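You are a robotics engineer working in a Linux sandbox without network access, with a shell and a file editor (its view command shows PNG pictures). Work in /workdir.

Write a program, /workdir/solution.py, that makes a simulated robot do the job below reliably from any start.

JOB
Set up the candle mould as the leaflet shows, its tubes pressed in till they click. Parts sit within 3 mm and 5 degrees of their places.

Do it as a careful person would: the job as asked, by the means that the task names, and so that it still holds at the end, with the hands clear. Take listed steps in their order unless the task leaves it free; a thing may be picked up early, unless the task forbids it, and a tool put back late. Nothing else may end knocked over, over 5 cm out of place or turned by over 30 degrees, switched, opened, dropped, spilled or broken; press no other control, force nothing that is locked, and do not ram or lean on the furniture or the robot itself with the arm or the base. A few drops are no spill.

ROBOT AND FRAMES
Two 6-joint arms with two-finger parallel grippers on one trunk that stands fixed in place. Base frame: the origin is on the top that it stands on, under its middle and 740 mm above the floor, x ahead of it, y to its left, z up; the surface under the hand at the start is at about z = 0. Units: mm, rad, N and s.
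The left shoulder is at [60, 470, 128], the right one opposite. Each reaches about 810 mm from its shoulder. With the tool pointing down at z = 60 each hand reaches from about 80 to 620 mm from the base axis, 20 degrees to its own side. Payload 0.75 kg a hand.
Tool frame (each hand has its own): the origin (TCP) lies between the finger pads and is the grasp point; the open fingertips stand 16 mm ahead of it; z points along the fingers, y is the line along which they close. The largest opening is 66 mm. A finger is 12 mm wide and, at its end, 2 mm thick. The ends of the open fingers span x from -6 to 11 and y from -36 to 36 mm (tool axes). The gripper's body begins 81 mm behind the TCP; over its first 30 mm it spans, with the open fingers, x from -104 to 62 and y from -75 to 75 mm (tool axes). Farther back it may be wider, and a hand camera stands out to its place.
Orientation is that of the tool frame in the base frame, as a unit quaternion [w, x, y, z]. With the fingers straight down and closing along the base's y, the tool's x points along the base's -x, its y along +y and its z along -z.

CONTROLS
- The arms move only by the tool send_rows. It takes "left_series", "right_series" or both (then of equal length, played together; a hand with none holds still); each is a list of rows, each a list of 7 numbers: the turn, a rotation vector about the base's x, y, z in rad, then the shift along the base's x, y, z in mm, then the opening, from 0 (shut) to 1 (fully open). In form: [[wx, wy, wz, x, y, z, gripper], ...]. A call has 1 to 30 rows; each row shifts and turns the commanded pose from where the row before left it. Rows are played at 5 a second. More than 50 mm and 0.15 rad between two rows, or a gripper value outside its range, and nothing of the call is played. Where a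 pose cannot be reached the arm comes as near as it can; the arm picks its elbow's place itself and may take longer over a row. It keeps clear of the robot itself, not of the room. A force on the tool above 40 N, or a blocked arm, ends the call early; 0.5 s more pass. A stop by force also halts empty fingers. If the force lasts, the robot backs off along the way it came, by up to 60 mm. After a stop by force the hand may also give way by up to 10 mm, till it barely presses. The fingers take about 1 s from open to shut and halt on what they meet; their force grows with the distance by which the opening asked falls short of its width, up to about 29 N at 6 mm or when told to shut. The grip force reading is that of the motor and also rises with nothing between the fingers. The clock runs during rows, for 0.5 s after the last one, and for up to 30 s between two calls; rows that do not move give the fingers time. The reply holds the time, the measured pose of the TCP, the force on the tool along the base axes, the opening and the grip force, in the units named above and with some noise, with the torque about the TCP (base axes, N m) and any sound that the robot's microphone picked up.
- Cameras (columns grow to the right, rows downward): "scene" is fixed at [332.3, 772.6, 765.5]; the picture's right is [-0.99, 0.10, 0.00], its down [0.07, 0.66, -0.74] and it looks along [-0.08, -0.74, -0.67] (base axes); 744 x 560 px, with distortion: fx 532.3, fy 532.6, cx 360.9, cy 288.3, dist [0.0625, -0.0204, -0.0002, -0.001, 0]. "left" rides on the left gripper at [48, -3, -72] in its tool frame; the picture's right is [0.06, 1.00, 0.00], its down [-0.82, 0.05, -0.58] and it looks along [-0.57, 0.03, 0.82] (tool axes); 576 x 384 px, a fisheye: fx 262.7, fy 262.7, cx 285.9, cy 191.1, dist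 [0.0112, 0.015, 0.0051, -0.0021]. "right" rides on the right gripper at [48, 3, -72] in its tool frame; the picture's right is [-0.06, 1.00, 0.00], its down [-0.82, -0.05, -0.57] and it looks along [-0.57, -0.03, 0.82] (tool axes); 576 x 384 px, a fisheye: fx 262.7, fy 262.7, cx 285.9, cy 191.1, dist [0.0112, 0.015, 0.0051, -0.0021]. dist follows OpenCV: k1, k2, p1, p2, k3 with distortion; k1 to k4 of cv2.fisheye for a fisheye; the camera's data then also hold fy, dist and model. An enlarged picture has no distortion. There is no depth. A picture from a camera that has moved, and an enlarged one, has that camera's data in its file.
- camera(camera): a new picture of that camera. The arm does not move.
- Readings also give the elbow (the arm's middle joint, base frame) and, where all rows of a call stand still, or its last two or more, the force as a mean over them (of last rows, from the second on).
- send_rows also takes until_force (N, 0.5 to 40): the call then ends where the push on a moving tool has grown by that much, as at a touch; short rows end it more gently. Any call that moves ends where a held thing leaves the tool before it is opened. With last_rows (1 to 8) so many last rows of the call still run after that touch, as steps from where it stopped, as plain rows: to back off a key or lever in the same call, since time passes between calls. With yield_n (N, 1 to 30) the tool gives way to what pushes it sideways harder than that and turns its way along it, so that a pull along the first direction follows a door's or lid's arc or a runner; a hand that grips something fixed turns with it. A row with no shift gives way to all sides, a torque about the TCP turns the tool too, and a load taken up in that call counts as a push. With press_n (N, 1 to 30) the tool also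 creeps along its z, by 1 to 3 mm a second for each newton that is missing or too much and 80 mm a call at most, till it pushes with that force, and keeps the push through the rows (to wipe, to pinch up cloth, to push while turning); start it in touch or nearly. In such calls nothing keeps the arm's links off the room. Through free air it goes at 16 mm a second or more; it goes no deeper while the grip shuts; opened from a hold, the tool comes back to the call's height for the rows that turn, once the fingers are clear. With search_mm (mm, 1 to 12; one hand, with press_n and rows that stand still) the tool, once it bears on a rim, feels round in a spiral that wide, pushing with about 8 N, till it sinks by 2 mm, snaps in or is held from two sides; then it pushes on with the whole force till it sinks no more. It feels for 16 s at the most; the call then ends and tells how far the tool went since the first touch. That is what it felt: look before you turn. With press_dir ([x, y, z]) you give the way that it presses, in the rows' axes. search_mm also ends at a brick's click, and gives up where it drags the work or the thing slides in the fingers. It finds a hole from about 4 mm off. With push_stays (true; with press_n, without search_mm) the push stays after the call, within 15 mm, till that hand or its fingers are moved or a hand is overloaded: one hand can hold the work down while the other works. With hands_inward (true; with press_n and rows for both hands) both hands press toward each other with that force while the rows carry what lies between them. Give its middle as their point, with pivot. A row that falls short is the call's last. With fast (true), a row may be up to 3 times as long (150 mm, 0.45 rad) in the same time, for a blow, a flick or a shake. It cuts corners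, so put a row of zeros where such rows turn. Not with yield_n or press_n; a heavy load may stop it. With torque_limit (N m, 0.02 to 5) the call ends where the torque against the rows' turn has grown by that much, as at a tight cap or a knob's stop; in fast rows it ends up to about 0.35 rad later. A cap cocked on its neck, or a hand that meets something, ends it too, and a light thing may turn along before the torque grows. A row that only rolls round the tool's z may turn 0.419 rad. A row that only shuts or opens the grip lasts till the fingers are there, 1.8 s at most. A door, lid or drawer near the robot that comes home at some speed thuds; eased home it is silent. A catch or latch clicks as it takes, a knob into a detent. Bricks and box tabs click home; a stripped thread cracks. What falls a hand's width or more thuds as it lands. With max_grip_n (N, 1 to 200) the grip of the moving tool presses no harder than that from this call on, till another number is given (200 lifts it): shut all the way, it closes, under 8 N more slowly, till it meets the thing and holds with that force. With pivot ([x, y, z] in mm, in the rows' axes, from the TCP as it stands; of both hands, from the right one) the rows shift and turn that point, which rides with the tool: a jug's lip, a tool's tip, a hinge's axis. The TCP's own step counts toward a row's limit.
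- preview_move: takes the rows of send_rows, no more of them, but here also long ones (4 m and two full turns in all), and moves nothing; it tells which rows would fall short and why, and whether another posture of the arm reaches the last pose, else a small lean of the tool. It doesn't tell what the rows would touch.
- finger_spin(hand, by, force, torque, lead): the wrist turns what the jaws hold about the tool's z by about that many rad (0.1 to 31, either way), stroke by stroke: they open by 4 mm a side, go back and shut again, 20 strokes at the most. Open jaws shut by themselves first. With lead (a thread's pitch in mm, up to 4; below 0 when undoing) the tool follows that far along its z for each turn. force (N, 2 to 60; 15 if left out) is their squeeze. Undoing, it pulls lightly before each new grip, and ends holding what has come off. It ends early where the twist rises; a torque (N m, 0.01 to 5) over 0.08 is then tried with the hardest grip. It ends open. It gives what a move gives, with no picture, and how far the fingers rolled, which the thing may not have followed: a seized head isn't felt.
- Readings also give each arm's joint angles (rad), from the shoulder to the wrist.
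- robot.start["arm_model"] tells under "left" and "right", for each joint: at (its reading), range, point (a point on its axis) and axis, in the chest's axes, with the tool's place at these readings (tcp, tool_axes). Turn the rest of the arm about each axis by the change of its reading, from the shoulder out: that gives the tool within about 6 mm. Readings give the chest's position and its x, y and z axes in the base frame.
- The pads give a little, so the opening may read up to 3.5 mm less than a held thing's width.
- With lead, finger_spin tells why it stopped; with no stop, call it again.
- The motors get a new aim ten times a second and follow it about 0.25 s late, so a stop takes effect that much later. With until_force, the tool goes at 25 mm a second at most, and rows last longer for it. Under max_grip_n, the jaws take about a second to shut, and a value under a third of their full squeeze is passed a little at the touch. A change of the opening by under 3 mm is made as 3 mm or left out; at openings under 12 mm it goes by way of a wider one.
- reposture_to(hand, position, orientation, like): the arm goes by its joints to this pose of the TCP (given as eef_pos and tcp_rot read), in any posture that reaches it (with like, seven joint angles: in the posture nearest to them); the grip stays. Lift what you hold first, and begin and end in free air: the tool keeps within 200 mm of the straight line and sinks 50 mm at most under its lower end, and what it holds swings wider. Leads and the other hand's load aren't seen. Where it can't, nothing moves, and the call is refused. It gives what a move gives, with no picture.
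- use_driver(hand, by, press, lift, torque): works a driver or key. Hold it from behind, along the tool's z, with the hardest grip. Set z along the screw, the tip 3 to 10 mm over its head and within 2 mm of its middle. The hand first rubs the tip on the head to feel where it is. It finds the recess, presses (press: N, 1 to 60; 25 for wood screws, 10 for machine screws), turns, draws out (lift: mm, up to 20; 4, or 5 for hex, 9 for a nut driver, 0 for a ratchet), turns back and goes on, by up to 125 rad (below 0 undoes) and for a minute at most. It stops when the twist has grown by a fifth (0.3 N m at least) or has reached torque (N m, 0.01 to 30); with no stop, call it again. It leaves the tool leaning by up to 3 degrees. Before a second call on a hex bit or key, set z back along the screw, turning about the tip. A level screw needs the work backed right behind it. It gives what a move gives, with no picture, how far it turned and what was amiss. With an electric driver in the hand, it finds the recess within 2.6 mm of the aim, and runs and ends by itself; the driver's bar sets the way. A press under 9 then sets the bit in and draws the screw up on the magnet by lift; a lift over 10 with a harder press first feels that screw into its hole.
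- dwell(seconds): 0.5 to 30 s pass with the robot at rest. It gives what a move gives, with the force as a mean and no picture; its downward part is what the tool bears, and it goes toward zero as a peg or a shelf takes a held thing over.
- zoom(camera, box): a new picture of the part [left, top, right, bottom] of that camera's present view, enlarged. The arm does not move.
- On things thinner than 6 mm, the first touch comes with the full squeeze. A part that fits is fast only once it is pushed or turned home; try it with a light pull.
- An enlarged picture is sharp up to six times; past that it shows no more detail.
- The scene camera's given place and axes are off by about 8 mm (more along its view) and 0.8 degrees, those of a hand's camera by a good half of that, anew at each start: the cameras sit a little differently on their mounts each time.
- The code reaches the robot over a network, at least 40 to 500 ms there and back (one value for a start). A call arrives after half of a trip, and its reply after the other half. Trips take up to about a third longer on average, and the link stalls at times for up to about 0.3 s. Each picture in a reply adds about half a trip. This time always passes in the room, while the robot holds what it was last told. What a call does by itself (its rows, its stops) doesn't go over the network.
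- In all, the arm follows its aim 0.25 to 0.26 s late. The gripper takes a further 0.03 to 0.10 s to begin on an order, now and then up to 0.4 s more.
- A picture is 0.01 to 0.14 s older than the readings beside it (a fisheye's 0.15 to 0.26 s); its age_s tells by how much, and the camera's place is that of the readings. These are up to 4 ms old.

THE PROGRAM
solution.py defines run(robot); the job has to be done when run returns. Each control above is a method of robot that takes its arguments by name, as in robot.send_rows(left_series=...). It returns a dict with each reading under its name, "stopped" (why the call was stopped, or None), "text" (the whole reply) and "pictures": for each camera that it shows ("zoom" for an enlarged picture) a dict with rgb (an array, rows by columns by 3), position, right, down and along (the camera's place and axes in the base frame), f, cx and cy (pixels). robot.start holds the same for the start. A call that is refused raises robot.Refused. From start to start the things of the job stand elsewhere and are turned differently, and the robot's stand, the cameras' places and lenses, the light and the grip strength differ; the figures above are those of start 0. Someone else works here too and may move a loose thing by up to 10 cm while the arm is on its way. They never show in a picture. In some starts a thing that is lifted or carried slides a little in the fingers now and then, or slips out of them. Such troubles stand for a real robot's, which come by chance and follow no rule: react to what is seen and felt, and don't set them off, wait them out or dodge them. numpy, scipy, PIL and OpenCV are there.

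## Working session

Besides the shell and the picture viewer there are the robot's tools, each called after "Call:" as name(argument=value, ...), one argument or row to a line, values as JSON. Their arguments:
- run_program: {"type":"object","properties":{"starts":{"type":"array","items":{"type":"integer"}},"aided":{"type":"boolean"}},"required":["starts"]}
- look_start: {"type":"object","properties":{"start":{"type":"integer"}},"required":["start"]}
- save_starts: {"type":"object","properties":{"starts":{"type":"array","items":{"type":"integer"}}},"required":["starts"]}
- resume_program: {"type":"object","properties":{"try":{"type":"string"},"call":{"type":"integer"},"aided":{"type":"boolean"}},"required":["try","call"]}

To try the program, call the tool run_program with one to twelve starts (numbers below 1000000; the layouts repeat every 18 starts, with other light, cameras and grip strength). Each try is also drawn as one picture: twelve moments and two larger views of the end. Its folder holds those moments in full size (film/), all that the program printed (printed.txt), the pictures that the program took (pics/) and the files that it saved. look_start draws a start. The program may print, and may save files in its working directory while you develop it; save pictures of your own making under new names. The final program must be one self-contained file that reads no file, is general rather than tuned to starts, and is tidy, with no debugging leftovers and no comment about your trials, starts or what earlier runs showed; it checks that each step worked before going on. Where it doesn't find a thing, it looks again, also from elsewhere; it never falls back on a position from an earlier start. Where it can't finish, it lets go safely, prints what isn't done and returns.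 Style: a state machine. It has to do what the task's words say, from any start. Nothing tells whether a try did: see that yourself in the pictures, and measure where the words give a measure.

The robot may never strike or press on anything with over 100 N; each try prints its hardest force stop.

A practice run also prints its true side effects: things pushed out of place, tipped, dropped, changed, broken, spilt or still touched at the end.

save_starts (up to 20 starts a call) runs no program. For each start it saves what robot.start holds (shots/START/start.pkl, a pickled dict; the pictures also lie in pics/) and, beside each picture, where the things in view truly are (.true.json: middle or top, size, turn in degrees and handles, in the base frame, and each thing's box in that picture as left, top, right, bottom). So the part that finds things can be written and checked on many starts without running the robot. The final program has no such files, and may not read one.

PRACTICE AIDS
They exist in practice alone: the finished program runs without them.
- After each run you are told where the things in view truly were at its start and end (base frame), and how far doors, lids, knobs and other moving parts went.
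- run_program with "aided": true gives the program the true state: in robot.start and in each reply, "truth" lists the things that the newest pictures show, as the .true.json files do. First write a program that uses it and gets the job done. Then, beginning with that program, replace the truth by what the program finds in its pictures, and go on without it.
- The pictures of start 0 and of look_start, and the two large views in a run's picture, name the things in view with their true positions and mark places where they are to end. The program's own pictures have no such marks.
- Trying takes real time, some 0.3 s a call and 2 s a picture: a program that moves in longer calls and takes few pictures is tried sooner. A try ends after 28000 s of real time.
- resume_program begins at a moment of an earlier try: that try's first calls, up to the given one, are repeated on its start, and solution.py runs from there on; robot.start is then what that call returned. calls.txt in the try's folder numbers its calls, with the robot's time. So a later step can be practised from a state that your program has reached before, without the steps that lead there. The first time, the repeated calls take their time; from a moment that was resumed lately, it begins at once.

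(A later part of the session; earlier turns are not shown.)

```bash
cd /workdir; cat src/d_view.py; cat src/g_find.py
```

```text
# ------------------------------------------------------------------ pictures

def lens_project(lens, points):
    """Pixels of points that are given in the camera's axes."""
    x, y, z = np.moveaxis(np.asarray(points, float), -1, 0)
    if lens.get("model") == "fisheye":
        r = np.hypot(x, y) + 1e-9
        t = np.arctan2(r, z)
        scale = t * np.polyval(np.r_[lens["dist"][::-1], 1], t * t) / r
    else:
        scale = 1 / np.maximum(z, 1e-3)
        if "dist" in lens:
            r2 = np.minimum((x * x + y * y) * scale ** 2, 1.5)
            scale = scale * (1 + r2 * (lens["dist"][0] + r2 * lens["dist"][1]))
    return np.stack([lens["f"] * x * scale + lens["cx"],
                     lens.get("fy", lens["f"]) * y * scale + lens["cy"]], -1)


def lens_rays(lens, pixels):
    """Unit vectors, in a hand camera's axes, toward what the pixels show."""
    flat = (pixels - (lens["cx"], lens["cy"])) / lens["f"]
    if lens.get("model") != "fisheye":
        return unit(np.c_[flat, np.ones(len(flat))])
    t = np.linspace(0, 1.5, 60)
    t = np.interp(np.linalg.norm(flat, axis=1), t * np.polyval(np.r_[lens["dist"][::-1], 1], t * t), t)
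    return np.c_[unit(flat) * np.sin(t)[:, None], np.cos(t)]


def camera_pose(picture):
    u, _, v = np.linalg.svd(np.array([picture[k] for k in ("right", "down", "along")], float).T)
    return pose(picture["position"], u @ v)


def sample(image, pixels, border=0):
    pixels = np.asarray(pixels, np.float32)
    if not pixels.size:
        return np.zeros(pixels.shape[:-1] + image.shape[2:], image.dtype)
    grid = pixels if pixels.ndim == 3 else pixels.reshape(1, -1, 2)
    out = cv2.remap(image, grid, None, cv2.INTER_LINEAR, borderValue=border)
    return out.reshape(pixels.shape[:-1] + image.shape[2:])


class View:
    """A picture, the best guess at its camera's pose, and the edges in it."""
    BINS = 8

    def __init__(self, picture, T=None):
        self.lens, self.rgb = picture, np.ascontiguousarray(picture["rgb"])
        self.T = camera_pose(picture) if T is None else T
        self._tensor = self._chamfer = self.free = self.colours = None

    @property
    def eye(self):
        return self.T[:3, 3]

    def project(self, points):
        return lens_project(self.lens, apply(inv(self.T), points))

    def shows(self, points):
        uv = self.project(points)
        inside = ((uv > 3) & (uv < np.array(self.rgb.shape[1::-1]) - 4)).all(-1)
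        return inside & ((np.asarray(points) - self.eye) @ self.T[:3, 2] > 5)

    @property
    def tensor(self):
        """Colour gradients as (xx, xy, yy), in units of the weakest step that counts as an edge."""
        if self._tensor is None:
            image = np.sqrt(cv2.GaussianBlur(self.rgb.astype(np.float32), (0, 0), 1.0) + 12)
            grey = image.mean(2, keepdims=True)
            image = grey + 2.2 * cv2.GaussianBlur(image - grey, (0, 0), 0.7)
            gx, gy = (cv2.Sobel(image, -1, *d, ksize=3) / 8 for d in ((1, 0), (0, 1)))
            tensor = np.dstack([(a * b).sum(2) for a, b in ((gx, gx), (gx, gy), (gy, gy))])
            grain = np.median(tensor[..., 0] + tensor[..., 2])
            self._tensor = tensor / max(3.5 * grain, 0.045 ** 2)
        return self._tensor

    @property
    def chamfer(self):
        """For each direction, how far every pixel is from an edge that faces that way."""
        if self._chamfer is None:
            xx, xy, yy = np.moveaxis(self.tensor, 2, 0)
            facing = np.arctan2(2 * xy, xx - yy) / 2
            strength = 100 * np.sqrt(np.minimum(xx + yy, 9e4))
            gx, gy = ((strength * f(facing)).astype(np.int16) for f in (np.cos, np.sin))
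            edges = cv2.Canny(gx, gy, 110, 220, L2gradient=True) > 0
            maps = []
            for k in range(self.BINS):
                near = np.abs(wrap(2 * (facing - k * np.pi / self.BINS))) < 1.8 * np.pi / self.BINS
                maps.append(cv2.distanceTransform((~(edges & near)).astype(np.uint8), cv2.DIST_L2, 3))
            self._chamfer = np.array(maps)
        return self._chamfer

    def edges_across(self, pixels, normals, reach, keep=5):
        """The offsets and weights of the clearest edges on each pixel's normal."""
        offsets = np.arange(-reach - 1, reach + 2)
        along = normals[:, ::-1] * (1, -1)
        line = pixels[:, None] + offsets[:, None] * normals[:, None]
        tensor = sum(sample(self.tensor, line + k * along[:, None]) for k in (-1.5, 0, 1.5)) / 3

        def power(n):
            return (tensor * np.c_[n[:, 0] ** 2, 2 * n[:, 0] * n[:, 1], n[:, 1] ** 2][:, None]).sum(2)

        profile = np.sqrt(np.maximum(power(normals) - 2 * power(along), 0))
        a, b, c = profile[:, :-2], profile[:, 1:-1], profile[:, 2:]
        peak = np.where((b > a) & (b >= c) & (b > 0.7), b, 0)
        where = offsets[1:-1] + np.clip((a - c) / np.minimum(2 * (a - 2 * b + c), -1e-6), -0.5, 0.5)
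        best = np.argsort(-peak, 1)[:, :keep]
        peak, where = np.take_along_axis(peak, best, 1), np.take_along_axis(where, best, 1)
        return where, peak / (peak + 2.0)


# ------------------------------------------------------------------ fitting a shape to edges

@dataclass
class Fit:
    T: np.ndarray
    score: float = 0.0      # the share of the visible outline that lies on edges
    count: int = 0          # outline points in view
    merit: float = -np.inf
    cov: np.ndarray = None  # of the twist

    @property
    def evidence(self):
        """Grows with the edges that it explains, and shrinks with those that it claims in vain."""
        return self.count * max(self.merit - 0.2, -1)

    def good(self, score=0.6, count=40):
        return self.score >= score and self.count >= count


class Outline:
    """The visible edge points of a shape in one view, and how they move with its pose."""

    def __init__(self, view, shape, T, others=()):
        points, tangents = shape.outline(apply(inv(T), view.eye))
        keep = view.shows(apply(T, points))
        points, tangents = points[keep], tangents[keep] @ T[:3, :3].T
        points = apply(T, points)
        for other, place in ((shape, T), *others):
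            back = inv(place)
            keep = ~other.blocks(apply(back, points), apply(back, view.eye))
            points, tangents = points[keep], tangents[keep]
        keep = np.abs((unit(points - view.eye) * tangents).sum(1)) < 0.995
        self.view, self.points, tangents = view, points[keep], tangents[keep]
        self.pixels = view.project(self.points)
        self.normals = unit(view.project(self.points + 0.1 * tangents) - self.pixels)[:, ::-1] * (1, -1)
        arms = self.points - T[:3, 3]
        moves = [np.cross(axis, arms) for axis in (X, Y, Z)] + [X, Y, Z]
        steps = [1e-4] * 3 + [1e-2] * 3
        self.motion = np.stack([(view.project(self.points + move * h) - self.pixels) / h
                                for move, h in zip(moves, steps)], -1)
        self.across = np.einsum("ni,nik->nk", self.normals, self.motion)


def search_starts(outline, ways, wanted):
    """Try a grid over the ways that the pose may be off; give the best distinct matches."""
    pick = np.linspace(0, len(outline.pixels) - 1, min(len(outline.pixels), 160)).astype(int)
    motion = outline.motion[pick] @ ways.T
    _, spread, axes = np.linalg.svd(motion.reshape(-1, len(ways)), full_matrices=False)
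    spread = spread / np.sqrt(len(pick))
    step = 3.0
    while np.prod(2 * np.round(2.6 * spread / step) + 1) > 16000:
        step *= 1.12
    halves = np.round(2.6 * spread / step).astype(int)
    grid = np.stack(np.meshgrid(*[np.arange(-n, n + 1) for n in halves], indexing="ij"), -1)
    grid = grid.reshape(-1, len(spread))
    guesses = (grid * step / np.maximum(spread, 1e-6)) @ axes
    keep = (guesses ** 2).sum(1) < 3.3 ** 2
    grid, guesses = grid[keep], guesses[keep]
    chamfer = outline.view.chamfer
    uv = outline.pixels[pick] + (guesses @ motion.reshape(-1, len(ways)).T).reshape(len(guesses), -1, 2)
    uv = np.clip(uv + 0.5, 0, np.array(chamfer.shape[:0:-1]) - 1).astype(np.int32)
    facing = np.round(yaw_of(outline.normals[pick].T) / np.pi * View.BINS).astype(int) % View.BINS
    near = np.maximum(1 - chamfer[facing, uv[..., 1], uv[..., 0]] / (1.3 * step + 1), 0)
    merit = near.mean(1) - 0.004 * (guesses ** 2).sum(1)
    starts = []
    while len(starts) < wanted and merit.max() > 0.1:
        best = merit.argmax()
        starts.append(guesses[best])
        merit[np.abs(grid - grid[best]).max(1) <= 1] = 0
    return starts, step


def rough_match(view, shape, T, others, blur=14.0):
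    """How much nearer the outline lies to edges of its direction than to those across it."""
    outline = Outline(view, shape, T, others)
    u, v = (outline.pixels + 0.5).astype(int).T
    facing = np.round(yaw_of(outline.normals.T) / np.pi * View.BINS).astype(int)
    along, across = (np.exp(-view.chamfer[k % View.BINS, v, u] / blur) for k in (facing, facing + View.BINS // 2))
    return (along - 0.5 * across).sum() / (len(u) + 60)


def refine(views, shape, T0, ways, z, blur):
    """Pull the outline onto the edges. views: pairs of a view and what else stands in it."""
    for blur in (blur, max(1.6, blur / 2), 1.1, 0.9):
        T = twisted(T0, z @ ways)
        outlines = [Outline(view, shape, T, others) for view, others in views]
        outlines = [o for o in outlines if len(o.pixels)]
        if sum(len(o.pixels) for o in outlines) < 12:
            return Fit(T)
        found = [o.view.edges_across(o.pixels, o.normals, int(2.5 * blur + 3)) for o in outlines]
        where, weight = (np.vstack(part) for part in zip(*found))
        J = np.vstack([o.across for o in outlines]) @ ways.T
        step = np.zeros(len(ways))
        for width in np.geomspace(blur, max(0.9, blur / 2), 5):
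            off = where - (J @ step)[:, None]
            belief = weight * np.exp(-off ** 2 / (2 * width ** 2))
            share = belief / (belief.sum(1, keepdims=True) + 0.12)
            trust = 0.35 / width ** 2
            info = J.T @ (J * (trust * share.sum(1))[:, None]) + np.eye(len(ways))
            step += np.linalg.solve(info, trust * J.T @ (share * off).sum(1) - z - step)
        z = z + step
    off = np.abs(where - (J @ step)[:, None])
    hits = ((off < 1.5) & (weight > 0.3)).any(1)
    merit = (weight * np.exp(-off ** 2 / 3)).max(1).sum() / (len(hits) + 25) - 0.003 * z @ z
    return Fit(twisted(T0, z @ ways), hits.mean(), len(hits), merit, ways.T @ np.linalg.inv(info) @ ways)


def fit_shape(views, shape, T0, ways, tries=4):
    """The pose near T0 at which the shape's outline best matches the views."""
    outline = max((Outline(view, shape, T0, others) for view, others in views),
                  key=lambda o: len(o.pixels))
    if len(outline.pixels) < 12:
        return Fit(T0)
    starts, step = search_starts(outline, ways, tries)
    fits = [refine(views, shape, T0, ways, z, max(2.5, 0.9 * step)) for z in starts]
    return max(fits, key=lambda fit: fit.merit, default=Fit(T0))


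# ------------------------------------------------------------------ finding things by their colours

# Logarithms of red / green, blue / green and green, less those of the table: middle and spread.
COLOURS = {"table": ((0, 0, -0.05), (0.045, 0.04, 0.45)),
           "grey": ((0.23, 0, -0.15), (0.075, 0.045, 0.6)),
           "brown": ((0.6, -0.37, -0.5), (0.11, 0.16, 0.3)),
           "pale": ((0.41, -0.28, 0.03), (0.055, 0.06, 0.25)),
           "blue": ((-0.08, 0.22, -0.65), (0.14, 0.08, 0.45)),
           "red": ((1.15, -0.11, -0.92), (0.22, 0.09, 0.4)),
           "black": ((0.2, 0, -1.8), (0.15, 0.1, 0.3))}
TABLE_TOP = np.array([(x, y, 0.0) for x in range(-40, 461, 10) for y in range(-520, 521, 10)])

# Things on the table as patches: colour, weight, height, middle (along, across) and size (along, across).
PATTERNS = {
    "base": (("brown", 1, 18, 0, 0, 204, 80),),
    "tube": (("grey", 1.6, 14, 0, 0, 118, 22), ("grey", -1.2, 14, 0, 0, 146, 50)),
    "pan": (("blue", 1.3, 14, 0, 0, 188, 52),),
    "bar": (("brown", 1.6, 14, 0, 0, 178, 14), ("brown", -1.2, 14, 0, 0, 202, 38)),
    "pin": (("red", 0.8, 7, 65, 0, 14, 11), ("grey", 0.7, 7, -12, 0, 120, 5),
            ("grey", -0.7, 7, -12, 0, 120, 23)),
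    "tube block": (("pale", 1.5, 18, 0, 0, 178, 48), ("pale", -0.8, 18, 0, 0, 210, 80)),
    "pin block": (("pale", 1.5, 48, 0, 0, 168, 48), ("pale", -0.8, 48, 0, 0, 200, 80)),
    "leaflet": (("grey", 0.25, 18, 0, -87, 410, 12), ("grey", 0.25, 100, 0, -45, 410, 12),
                ("grey", 0.25, 230, 0, 21, 410, 12), ("table", 0.25, 0, 0, -115, 420, 20))}
# Points of each thing that show its colour from all sides.
MARKS = {kind: (colour, np.array(list(itertools.product(*axes)), float)) for kind, colour, *axes in (
    ("tube", "grey", [0], [0], range(8, 113, 8)), ("pan", "blue", range(-84, 85, 14), (-21, 21), [6]),
    ("bar", "brown", (-82, -72, -45, -30, -15, 15, 30, 45, 72, 82), [0], [9]), ("pin", "red", [0], [0], (137, 141)),
    ("tube block", "pale", (-82, -30, 30, 82), (-16, 16), [20]), ("pin block", "pale", (-76, -30, 30, 76), (-16, 16), [46]),
    ("leaflet", "grey", range(-200, 201, 40), [-90], [13]))}


def pixel_rays(view):
    """The direction of every other pixel, in the base's axes."""
    v, u = np.mgrid[0:view.rgb.shape[0]:2, 0:view.rgb.shape[1]:2] + 0.5
    return (lens_rays(view.lens, np.c_[u.ravel(), v.ravel()]) @ view.T[:3, :3].T).reshape(u.shape + (3,))


def hidden_by(shape, T, eye, rays):
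    centre, radius = shape.bounds()
    centre = apply(T, centre) - eye
    near = rays @ centre > (np.sqrt(centre @ centre - radius ** 2) if centre @ centre > radius ** 2 else -np.inf)
    near[near] = shape.blocks(apply(inv(T), eye + 2000 * rays[near]), apply(inv(T), eye))
    return near


def free_pixels(view):
    """Every other pixel of a hand camera's view: 1 where the robot is not in the way."""
    if view.free is None:
        rays = pixel_rays(view)
        hidden = hidden_by(*view.fingers, view.eye, rays) | (rays @ view.T[:3, 2] < 0.45)
        for centre, radius in zip(*view.other_arm):
            centre = centre - view.eye
            hidden |= rays @ centre > np.sqrt(max(centre @ centre - radius ** 2, 0))
        view.free = 1 - cv2.dilate(hidden.astype(np.uint8), np.ones((5, 5), np.uint8))
    return view.free


def in_sight(view, points, free=None):
    ahead = (points - view.eye) @ view.T[:3, 2] > 10
    return ahead & (sample(free_pixels(view) if free is None else free, view.project(points) / 2 - 0.25) > 0)


def colour_logs(view):
    logs = np.log(cv2.GaussianBlur(view.rgb.astype(np.float32), (0, 0), 0.8) + 8)
    return logs @ np.array([[1, 0, 0], [-1, -1, 1], [0, 1, 0]], np.float32)


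def colour_shares(view):
    """For each colour, how likely it is at every pixel."""
    if view.colours is None:
        logs = colour_logs(view)
        table = sample(logs, view.project(TABLE_TOP[in_sight(view, TABLE_TOP)]))
        logs = logs - np.median(table[table[:, 0] <= np.percentile(table[:, 0], 60)], 0)
        odds = np.array([np.exp(-0.5 * (((logs - middle) / spread) ** 2).sum(2)) / np.prod(spread) ** 0.5
                         for middle, spread in COLOURS.values()], np.float32)
        view.colours = dict(zip(COLOURS, odds / (odds.sum(0) + 0.02)))
    return view.colours


class Chart:
    """The colours of some views, laid onto level planes over the table."""
    CELL = 3.5

    def __init__(self, views, middle=(270, 0), reach=630):
        self.views, self.planes = views, {}
        self.free = [free_pixels(view).copy() for view in views]
        self.rays = [pixel_rays(view) for view in views]
        steps = np.arange(-reach, reach + 1, self.CELL)
        self.cells = np.array(middle[:2]) + np.stack(np.meshgrid(steps, steps), -1)
        self.allowed = np.ones(self.cells.shape[:2], bool)
        self.sights = {}

    def leave_out(self, scenery):
        """Don't count the pixels that show these things."""
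        for view, free, rays in zip(self.views, self.free, self.rays):
            for shape, T in scenery:
                free[hidden_by(shape, T, view.eye, rays)] = 0
        if scenery:
            self.planes.clear()

    def plane(self, colour, z):
        if z not in self.sights:
            points = np.dstack([self.cells, np.full(self.cells.shape[:2], z)])
            self.sights[z] = [(view.project(points).astype(np.float32),
                               (np.maximum(unit(view.eye - points)[..., 2], 0) ** 4).astype(np.float32))
                              for view in self.views]
        if (colour, z) not in self.planes:
            total, weights = 0, 1e-4
            for view, free, (pixels, steep) in zip(self.views, self.free, self.sights[z]):
                weight = steep * sample(free, pixels / 2 - 0.25)
                total, weights = total + weight * sample(colour_shares(view)[colour], pixels), weights + weight
            self.planes[colour, z] = total / weights
        return self.planes[colour, z]

    def table_outline(self):
        table = cv2.erode((self.plane("table", 0) > 0.6).astype(np.uint8), np.ones((7, 7), np.uint8))
        _, labels, stats, _ = cv2.connectedComponentsWithStats(table)
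        points = self.cells[(stats[labels, cv2.CC_STAT_AREA] > 1500) & (table > 0)]
        return ConvexHull(points).equations

    def peaks(self, score, count, least, apart):
        """The best cells of a score, as (score, row, column)."""
        score, found = np.float32(score * self.allowed), []
        while len(found) < count and score.max() > least:
            i, j = np.unravel_index(score.argmax(), score.shape)
            found.append((score[i, j], i, j))
            cv2.circle(score, (int(j), int(i)), int(apart / self.CELL), 0, -1)
        return found

    def matches(self, kind, count, least=0.45):
        """The likeliest places of a pattern, as (score, pose on the table)."""
        size = len(self.cells)
        side = int(1.42 * size) | 1
        best, yaws = np.zeros((size, size), np.float32), np.zeros((size, size))
        lopsided = any(patch[3] or patch[4] for patch in PATTERNS[kind])
        for degrees in range(0, 360 if lopsided else 180, 3 if kind in ("pin", "tube") else 6):
            level = cv2.getRotationMatrix2D(((size - 1) / 2, (size - 1) / 2), degrees, 1)
            level[:, 2] += (side - size) / 2
            score = 0
            for colour, weight, z, along, across, *patch in PATTERNS[kind]:
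                offset = np.array([[0, 0, along], [0, 0, across]]) / self.CELL
                turned = cv2.warpAffine(self.plane(colour, z), level - offset, (side, side))
                score = score + weight * cv2.blur(turned, tuple(int(p / self.CELL) | 1 for p in patch))
            score = cv2.warpAffine(score, level, (size, size), flags=cv2.INTER_LINEAR | cv2.WARP_INVERSE_MAP)
            best, yaws = np.maximum(best, score), np.where(score > best, degrees * DEG, yaws)
        return [(s, flat_pose(*self.cells[i, j], yaws[i, j])) for s, i, j in self.peaks(best, count, least, 24)]

    def posts(self, colour, heights, radius, count, least=0.35):
        """The likeliest places of a round upright thing, as (score, pose on the table)."""
        inner, outer = (int(k * radius / self.CELL) | 1 for k in (1.4, 4))
        layers = [self.plane(colour, z) for z in heights]
        score = np.min([1.2 * cv2.blur(a, (inner, inner)) - 0.8 * cv2.blur(a, (outer, outer))
                        for a in layers], 0)
        return [(s, flat_pose(*self.cells[i, j], 0)) for s, i, j in self.peaks(score, count, least, 30)]


def agreement(views, thing, scenery=(), colour=None):
    """How much of the thing has its own colour, or another, in the views that show its place."""
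    colour, points, shares = colour or MARKS[thing.kind][0], apply(thing.T, MARKS[thing.kind][1]), []
    for view in views:
        seen = in_sight(view, points) & (unit(view.eye - points)[:, 2] > 0.5)
        for shape, T in scenery:
            seen[seen] = ~shape.blocks(apply(inv(T), points[seen]), apply(inv(T), view.eye))
        if seen.mean() > 0.5:
            shares.append(sample(colour_shares(view)[colour], view.project(points[seen])).mean())
    return np.mean(shares) if shares else 0.0


def table_ways(T, middle, shift, turn, height=1.0):
    return np.vstack([slides(X * shift, Y * shift, Z * height), turns(T, middle, Z * turn * DEG)])


def guesses(chart, kind, count):
    """Poses that a thing of this kind may have, the likeliest first."""
    if kind == "pin":
        yield from (shifted(T, Z * PIN_IN_BLOCK) for _, T in chart.posts("red", (141, 148), 7.8, count + 2))
    found = [(score, T @ RESTS[kind][0]) for score, T in chart.matches(kind, 3 * count + 1)]
    if kind == "tube":
        found += chart.posts("grey", (14, 48, 100), 13, count)
    yield from (T for _, T in sorted(found, key=lambda guess: -guess[0]))


def sharpened(views, thing, scenery):
    """The thing's pose by its edges in the view that shows it best."""
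    points = apply(thing.T, thing.shape.points[::4])
    view = max(views, key=lambda v: in_sight(v, points).mean() ** 2 * unit(v.eye - thing.middle)[2]
               / np.linalg.norm(v.eye - thing.middle))
    ways = table_ways(thing.T, thing.middle, *((20, 3, 2) if thing.kind == "leaflet" else (3.5, 3, 1)))
    fit = fit_shape([(view, [view.fingers, *scenery])], thing.shape, thing.T, ways, 3)
    return fit.T if fit.good(0.65, 25) else thing.T


def find_things(chart, room, wanted):
    """Add to the room what the chart shows of the things wanted (kind: how many)."""
    if room.table is not None:
        chart.allowed = (chart.cells @ room.table[:, :2].T + room.table[:, 2]).max(-1) < -10
    chart.leave_out(room.fixed + room.scenery())
    for kind, count in wanted.items():
        found = []
        for T in guesses(chart, kind, count) if count > 0 else ():
            thing = Thing(kind, T)
            if not room.overlaps(thing) and agreement(chart.views, thing, room.scenery()) > 0.5:
                if kind != "tube":
                    thing.T = sharpened(chart.views, thing, room.scenery())
                found.append(thing)
                room.things.append(thing)
            if len(found) == count:
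                break
        chart.leave_out([(thing.shape, thing.T) for thing in found])
```

```bash
cd /workdir; cat src/a_geom.py src/h_calib.py; cat dev/build.sh; sed -n 1,165p src/b_shape.py | grep -n "def \|class "
```

```text
import itertools
from dataclasses import dataclass, replace

import cv2
import numpy as np
from scipy.optimize import least_squares
from scipy.spatial import ConvexHull
from scipy.spatial.transform import Rotation

X, Y, Z = np.eye(3)
DEG = np.pi / 180


# ------------------------------------------------------------------ poses (4 x 4 matrices, mm)

def unit(v):
    v = np.asarray(v, float)
    return v / np.maximum(np.linalg.norm(v, axis=-1, keepdims=True), 1e-12)


def wrap(angle):
    return (angle + np.pi) % (2 * np.pi) - np.pi


def rot(vector):
    return cv2.Rodrigues(np.asarray(vector, float))[0]


def rotvec(matrix):
    return Rotation.from_matrix(matrix[:3, :3]).as_rotvec()


def spin(axis, angles):
    """Turns about axis 0, 1 or 2, one for each angle."""
    angles = np.asarray(angles, float)
    i, j = (axis + 1) % 3, (axis + 2) % 3
    out = np.zeros(angles.shape + (3, 3))
    out[..., axis, axis] = 1
    out[..., i, i] = out[..., j, j] = np.cos(angles)
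    out[..., j, i] = np.sin(angles)
    out[..., i, j] = -out[..., j, i]
    return out


def pose(place=(0, 0, 0), turn=None):
    place, turn = np.asarray(place, float), np.eye(3) if turn is None else turn
    out = np.zeros(np.broadcast_shapes(place.shape[:-1], turn.shape[:-2]) + (4, 4))
    out[..., :3, :3], out[..., :3, 3], out[..., 3, 3] = turn, place, 1
    return out


def flat_pose(x, y, yaw, z=0.0):
    return pose((x, y, z), rot(Z * yaw))


def inv(T):
    return pose(-T[:3, :3].T @ T[:3, 3], T[:3, :3].T)


def apply(T, points):
    points = np.asarray(points, float) @ np.swapaxes(T[..., :3, :3], -1, -2)
    return points + (T[:3, 3] if T.ndim == 2 else T[..., None, :3, 3])


def shifted(T, shift):
    return pose(T[..., :3, 3] + shift, T[..., :3, :3])


def twisted(T, twist):
    """T turned about its own origin and shifted, both along the outer axes."""
    return pose(T[:3, 3] + twist[3:], rot(twist[:3]) @ T[:3, :3])


def twist_between(A, B):
    return np.r_[rotvec(B[:3, :3] @ A[:3, :3].T), B[:3, 3] - A[:3, 3]]


def yaw_of(v):
    return np.arctan2(v[1], v[0])


def angle_between(a, b):
    return np.arccos(np.clip(unit(a) @ unit(b), -1, 1))


def turn_onto(a, b):
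    return rot(unit(np.cross(a, b)) * angle_between(a, b))


def slides(*directions):
    """Ways in which a pose may be off, as twists of one standard deviation."""
    return np.array([np.r_[0, 0, 0, d] for d in directions], float)


def turns(T, pivot, *axes):
    return np.array([np.r_[a, np.cross(a, T[:3, 3] - pivot)] for a in axes], float)


# ------------------------------------------------------------------ calibration

def camera_ways(view, T, angle, shift):
    """The ways in which a thing seems off because the camera's pose is."""
    return np.vstack([turns(T, view.eye, *np.eye(3) * angle * DEG), slides(*np.eye(3) * shift)])


class Calibration:
    """The joints' offsets, the cameras' mounts and the things' places that best explain what was seen."""
    OFFSETS = np.array([1.0, 0.6, 1.0, 2.5, 2.5, 2.5]) * DEG
    TIP = pose((0, 0, 10))

    def __init__(self, arms):
        self.arms, self.base, self.sightings, self.bearings = arms, None, [], []
        self.mounts = {arm: (arm.given_mount, np.r_[np.full(3, 0.45 * DEG), 5, 5, 5]) for arm in arms}

    def count(self, arm):
        return sum(view.arm is arm for view, *_ in self.sightings)

    def knows_mount(self, arm):
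        return self.mounts[arm][0] is not arm.given_mount

    def see_fingers(self, view):
        """Learn where the camera sits from the fingers in its picture."""
        view.T = view.tool @ view.arm.given_mount
        fit = fit_shape([(view, ())], view.fingers[0], view.tool, camera_ways(view, view.tool, 0.5, 5))
        if fit.good(0.85):
            view.arm.mount = inv(fit.T) @ view.T
            self.mounts[view.arm] = view.arm.mount, np.r_[np.full(3, 0.45 * DEG), 0.4, 0.4, 0.7]
        return fit.good(0.85)

    def see_base(self, view, scenery=()):
        """The base is large and rigid enough to tell the camera's whole pose."""
        doubt = ((2.8, 10), (1.8, 7), (1.3, 5), (1.0, 4))[min(self.count(view.arm), 3)]
        fit = Fit(self.base.T)
        for _ in range(3):
            fit = max(fit, fit_shape([(view, [view.fingers, *scenery])], self.base.shape, fit.T,
                                     camera_ways(view, fit.T, *doubt), 6), key=lambda f: f.merit)
            if fit.good(0.87):
                break
        if fit.good(0.75, 200):
            slack = np.vstack([turns(fit.T, view.eye, *np.eye(3) * 0.08 * DEG),
                               turns(fit.T, fit.T[:3, 3], X * 0.5 * DEG, Y * 0.5 * DEG, Z * 0.15 * DEG),
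                               slides(*0.3 * np.eye(3), 0.007 * (fit.T[:3, 3] - view.eye))])
            whiten = np.linalg.inv(np.linalg.cholesky(2 * fit.cov + slack.T @ slack))
            self.sightings.append((view, view.T, fit.T, whiten))
            self.solve()
        return fit

    def see_landmarks(self, views, room):
        """Other things tell the directions in which the cameras saw them."""
        for view, thing in itertools.product(views, room.things):
            if thing.kind in ("tube", "leaflet") or unit(view.eye - thing.middle)[2] < 0.5:
                continue
            if in_sight(view, apply(thing.T, thing.shape.points[::4])).mean() > 0.8:
                ways = np.vstack([turns(thing.T, view.eye, *view.T[:3, :2].T * 0.6 * DEG),
                                  turns(thing.T, thing.middle, Z * DEG)])
                fit = fit_shape([(view, [view.fingers, *room.scenery(thing)])], thing.shape, thing.T, ways, 2)
                if fit.good(0.7):
                    self.bearings.append((view, thing, unit(apply(inv(view.T), Thing(thing.kind, fit.T).middle))))
        self.solve()

    def unpack(self, x):
        found = {}
        for arm, own in zip(self.arms, x[:24].reshape(2, 12)):
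            mount, play = self.mounts[arm]
            found[arm] = own[:6] * self.OFFSETS, twisted(self.TIP, own[6:] * play) @ inv(self.TIP) @ mount
        return found

    def solve(self):
        things = list(dict.fromkeys([self.base] + [thing for _, thing, _ in self.bearings]))
        views = list(dict.fromkeys(seen[0] for seen in self.sightings + self.bearings))
        middles = {thing: thing.middle for thing in things}

        def moves(x):
            return dict(zip(things, np.c_[x[25:].reshape(-1, 2), np.zeros(len(things))]))

        def misses(x):
            found, shifts = self.unpack(x), moves(x)
            back = {v: inv(v.arm.chain(v.motors + found[v.arm][0])[0] @ found[v.arm][1]) for v in views}
            base = twisted(self.base.T, np.r_[Z * x[24], shifts[self.base]])
            errors = [whiten @ twist_between(seen, camera @ back[view] @ base)
                      for view, camera, seen, whiten in self.sightings]
            errors += [(unit(apply(back[view], middles[thing] + shifts[thing])) - seen) / (0.12 * DEG)
                       for view, thing, seen in self.bearings]
            return np.concatenate([x[:24], x[24:] / 1e3] + [e / (1 + e @ e / 10) ** 0.3 for e in errors])

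        x = least_squares(misses, np.zeros(25 + 2 * len(things)), method="lm", xtol=1e-4, ftol=1e-4).x
        for arm, (offset, mount) in self.unpack(x).items():
            arm.offset, arm.mount = offset, mount
        for thing, shift in moves(x).items():
            thing.T = twisted(thing.T, np.r_[Z * x[24] * (thing is self.base), shift])
#!/bin/bash
cd /workdir; cat src/[a-y]_*.py "$@" > solution.py; python3 -m py_compile solution.py && wc -l solution.py
6:class Solid:
13:    def blocks(self, points, eye):
22:        def through(x, y, radius):
39:    def distance(self, points):
47:class Hull:
50:    def __init__(self, corners):
54:    def blocks(self, points, eye):
61:    def distance(self, points):
65:class Shape:
68:    def __init__(self, step=3.0):
72:    def _edge(self, points, tangents):
77:    def line(self, *corners):
83:    def circle(self, x, radius, z, count=None):
89:    def rectangle(self, x0, x1, y0, y1, z):
92:    def box(self, xs, ys, zs, holes=(), edges="top foot posts"):
103:    def cylinder(self, x, radius, zs, bore=None, edges="top foot sides"):
114:    def hull(self, corners):
118:    def joined(self, *placed):
130:    def outline(self, eye):
145:    def bounds(self):
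150:    def blocks(self, points, eye):
156:    def distance(self, points):
159:    def room_for(self, centres, radii, far=60.0):
```

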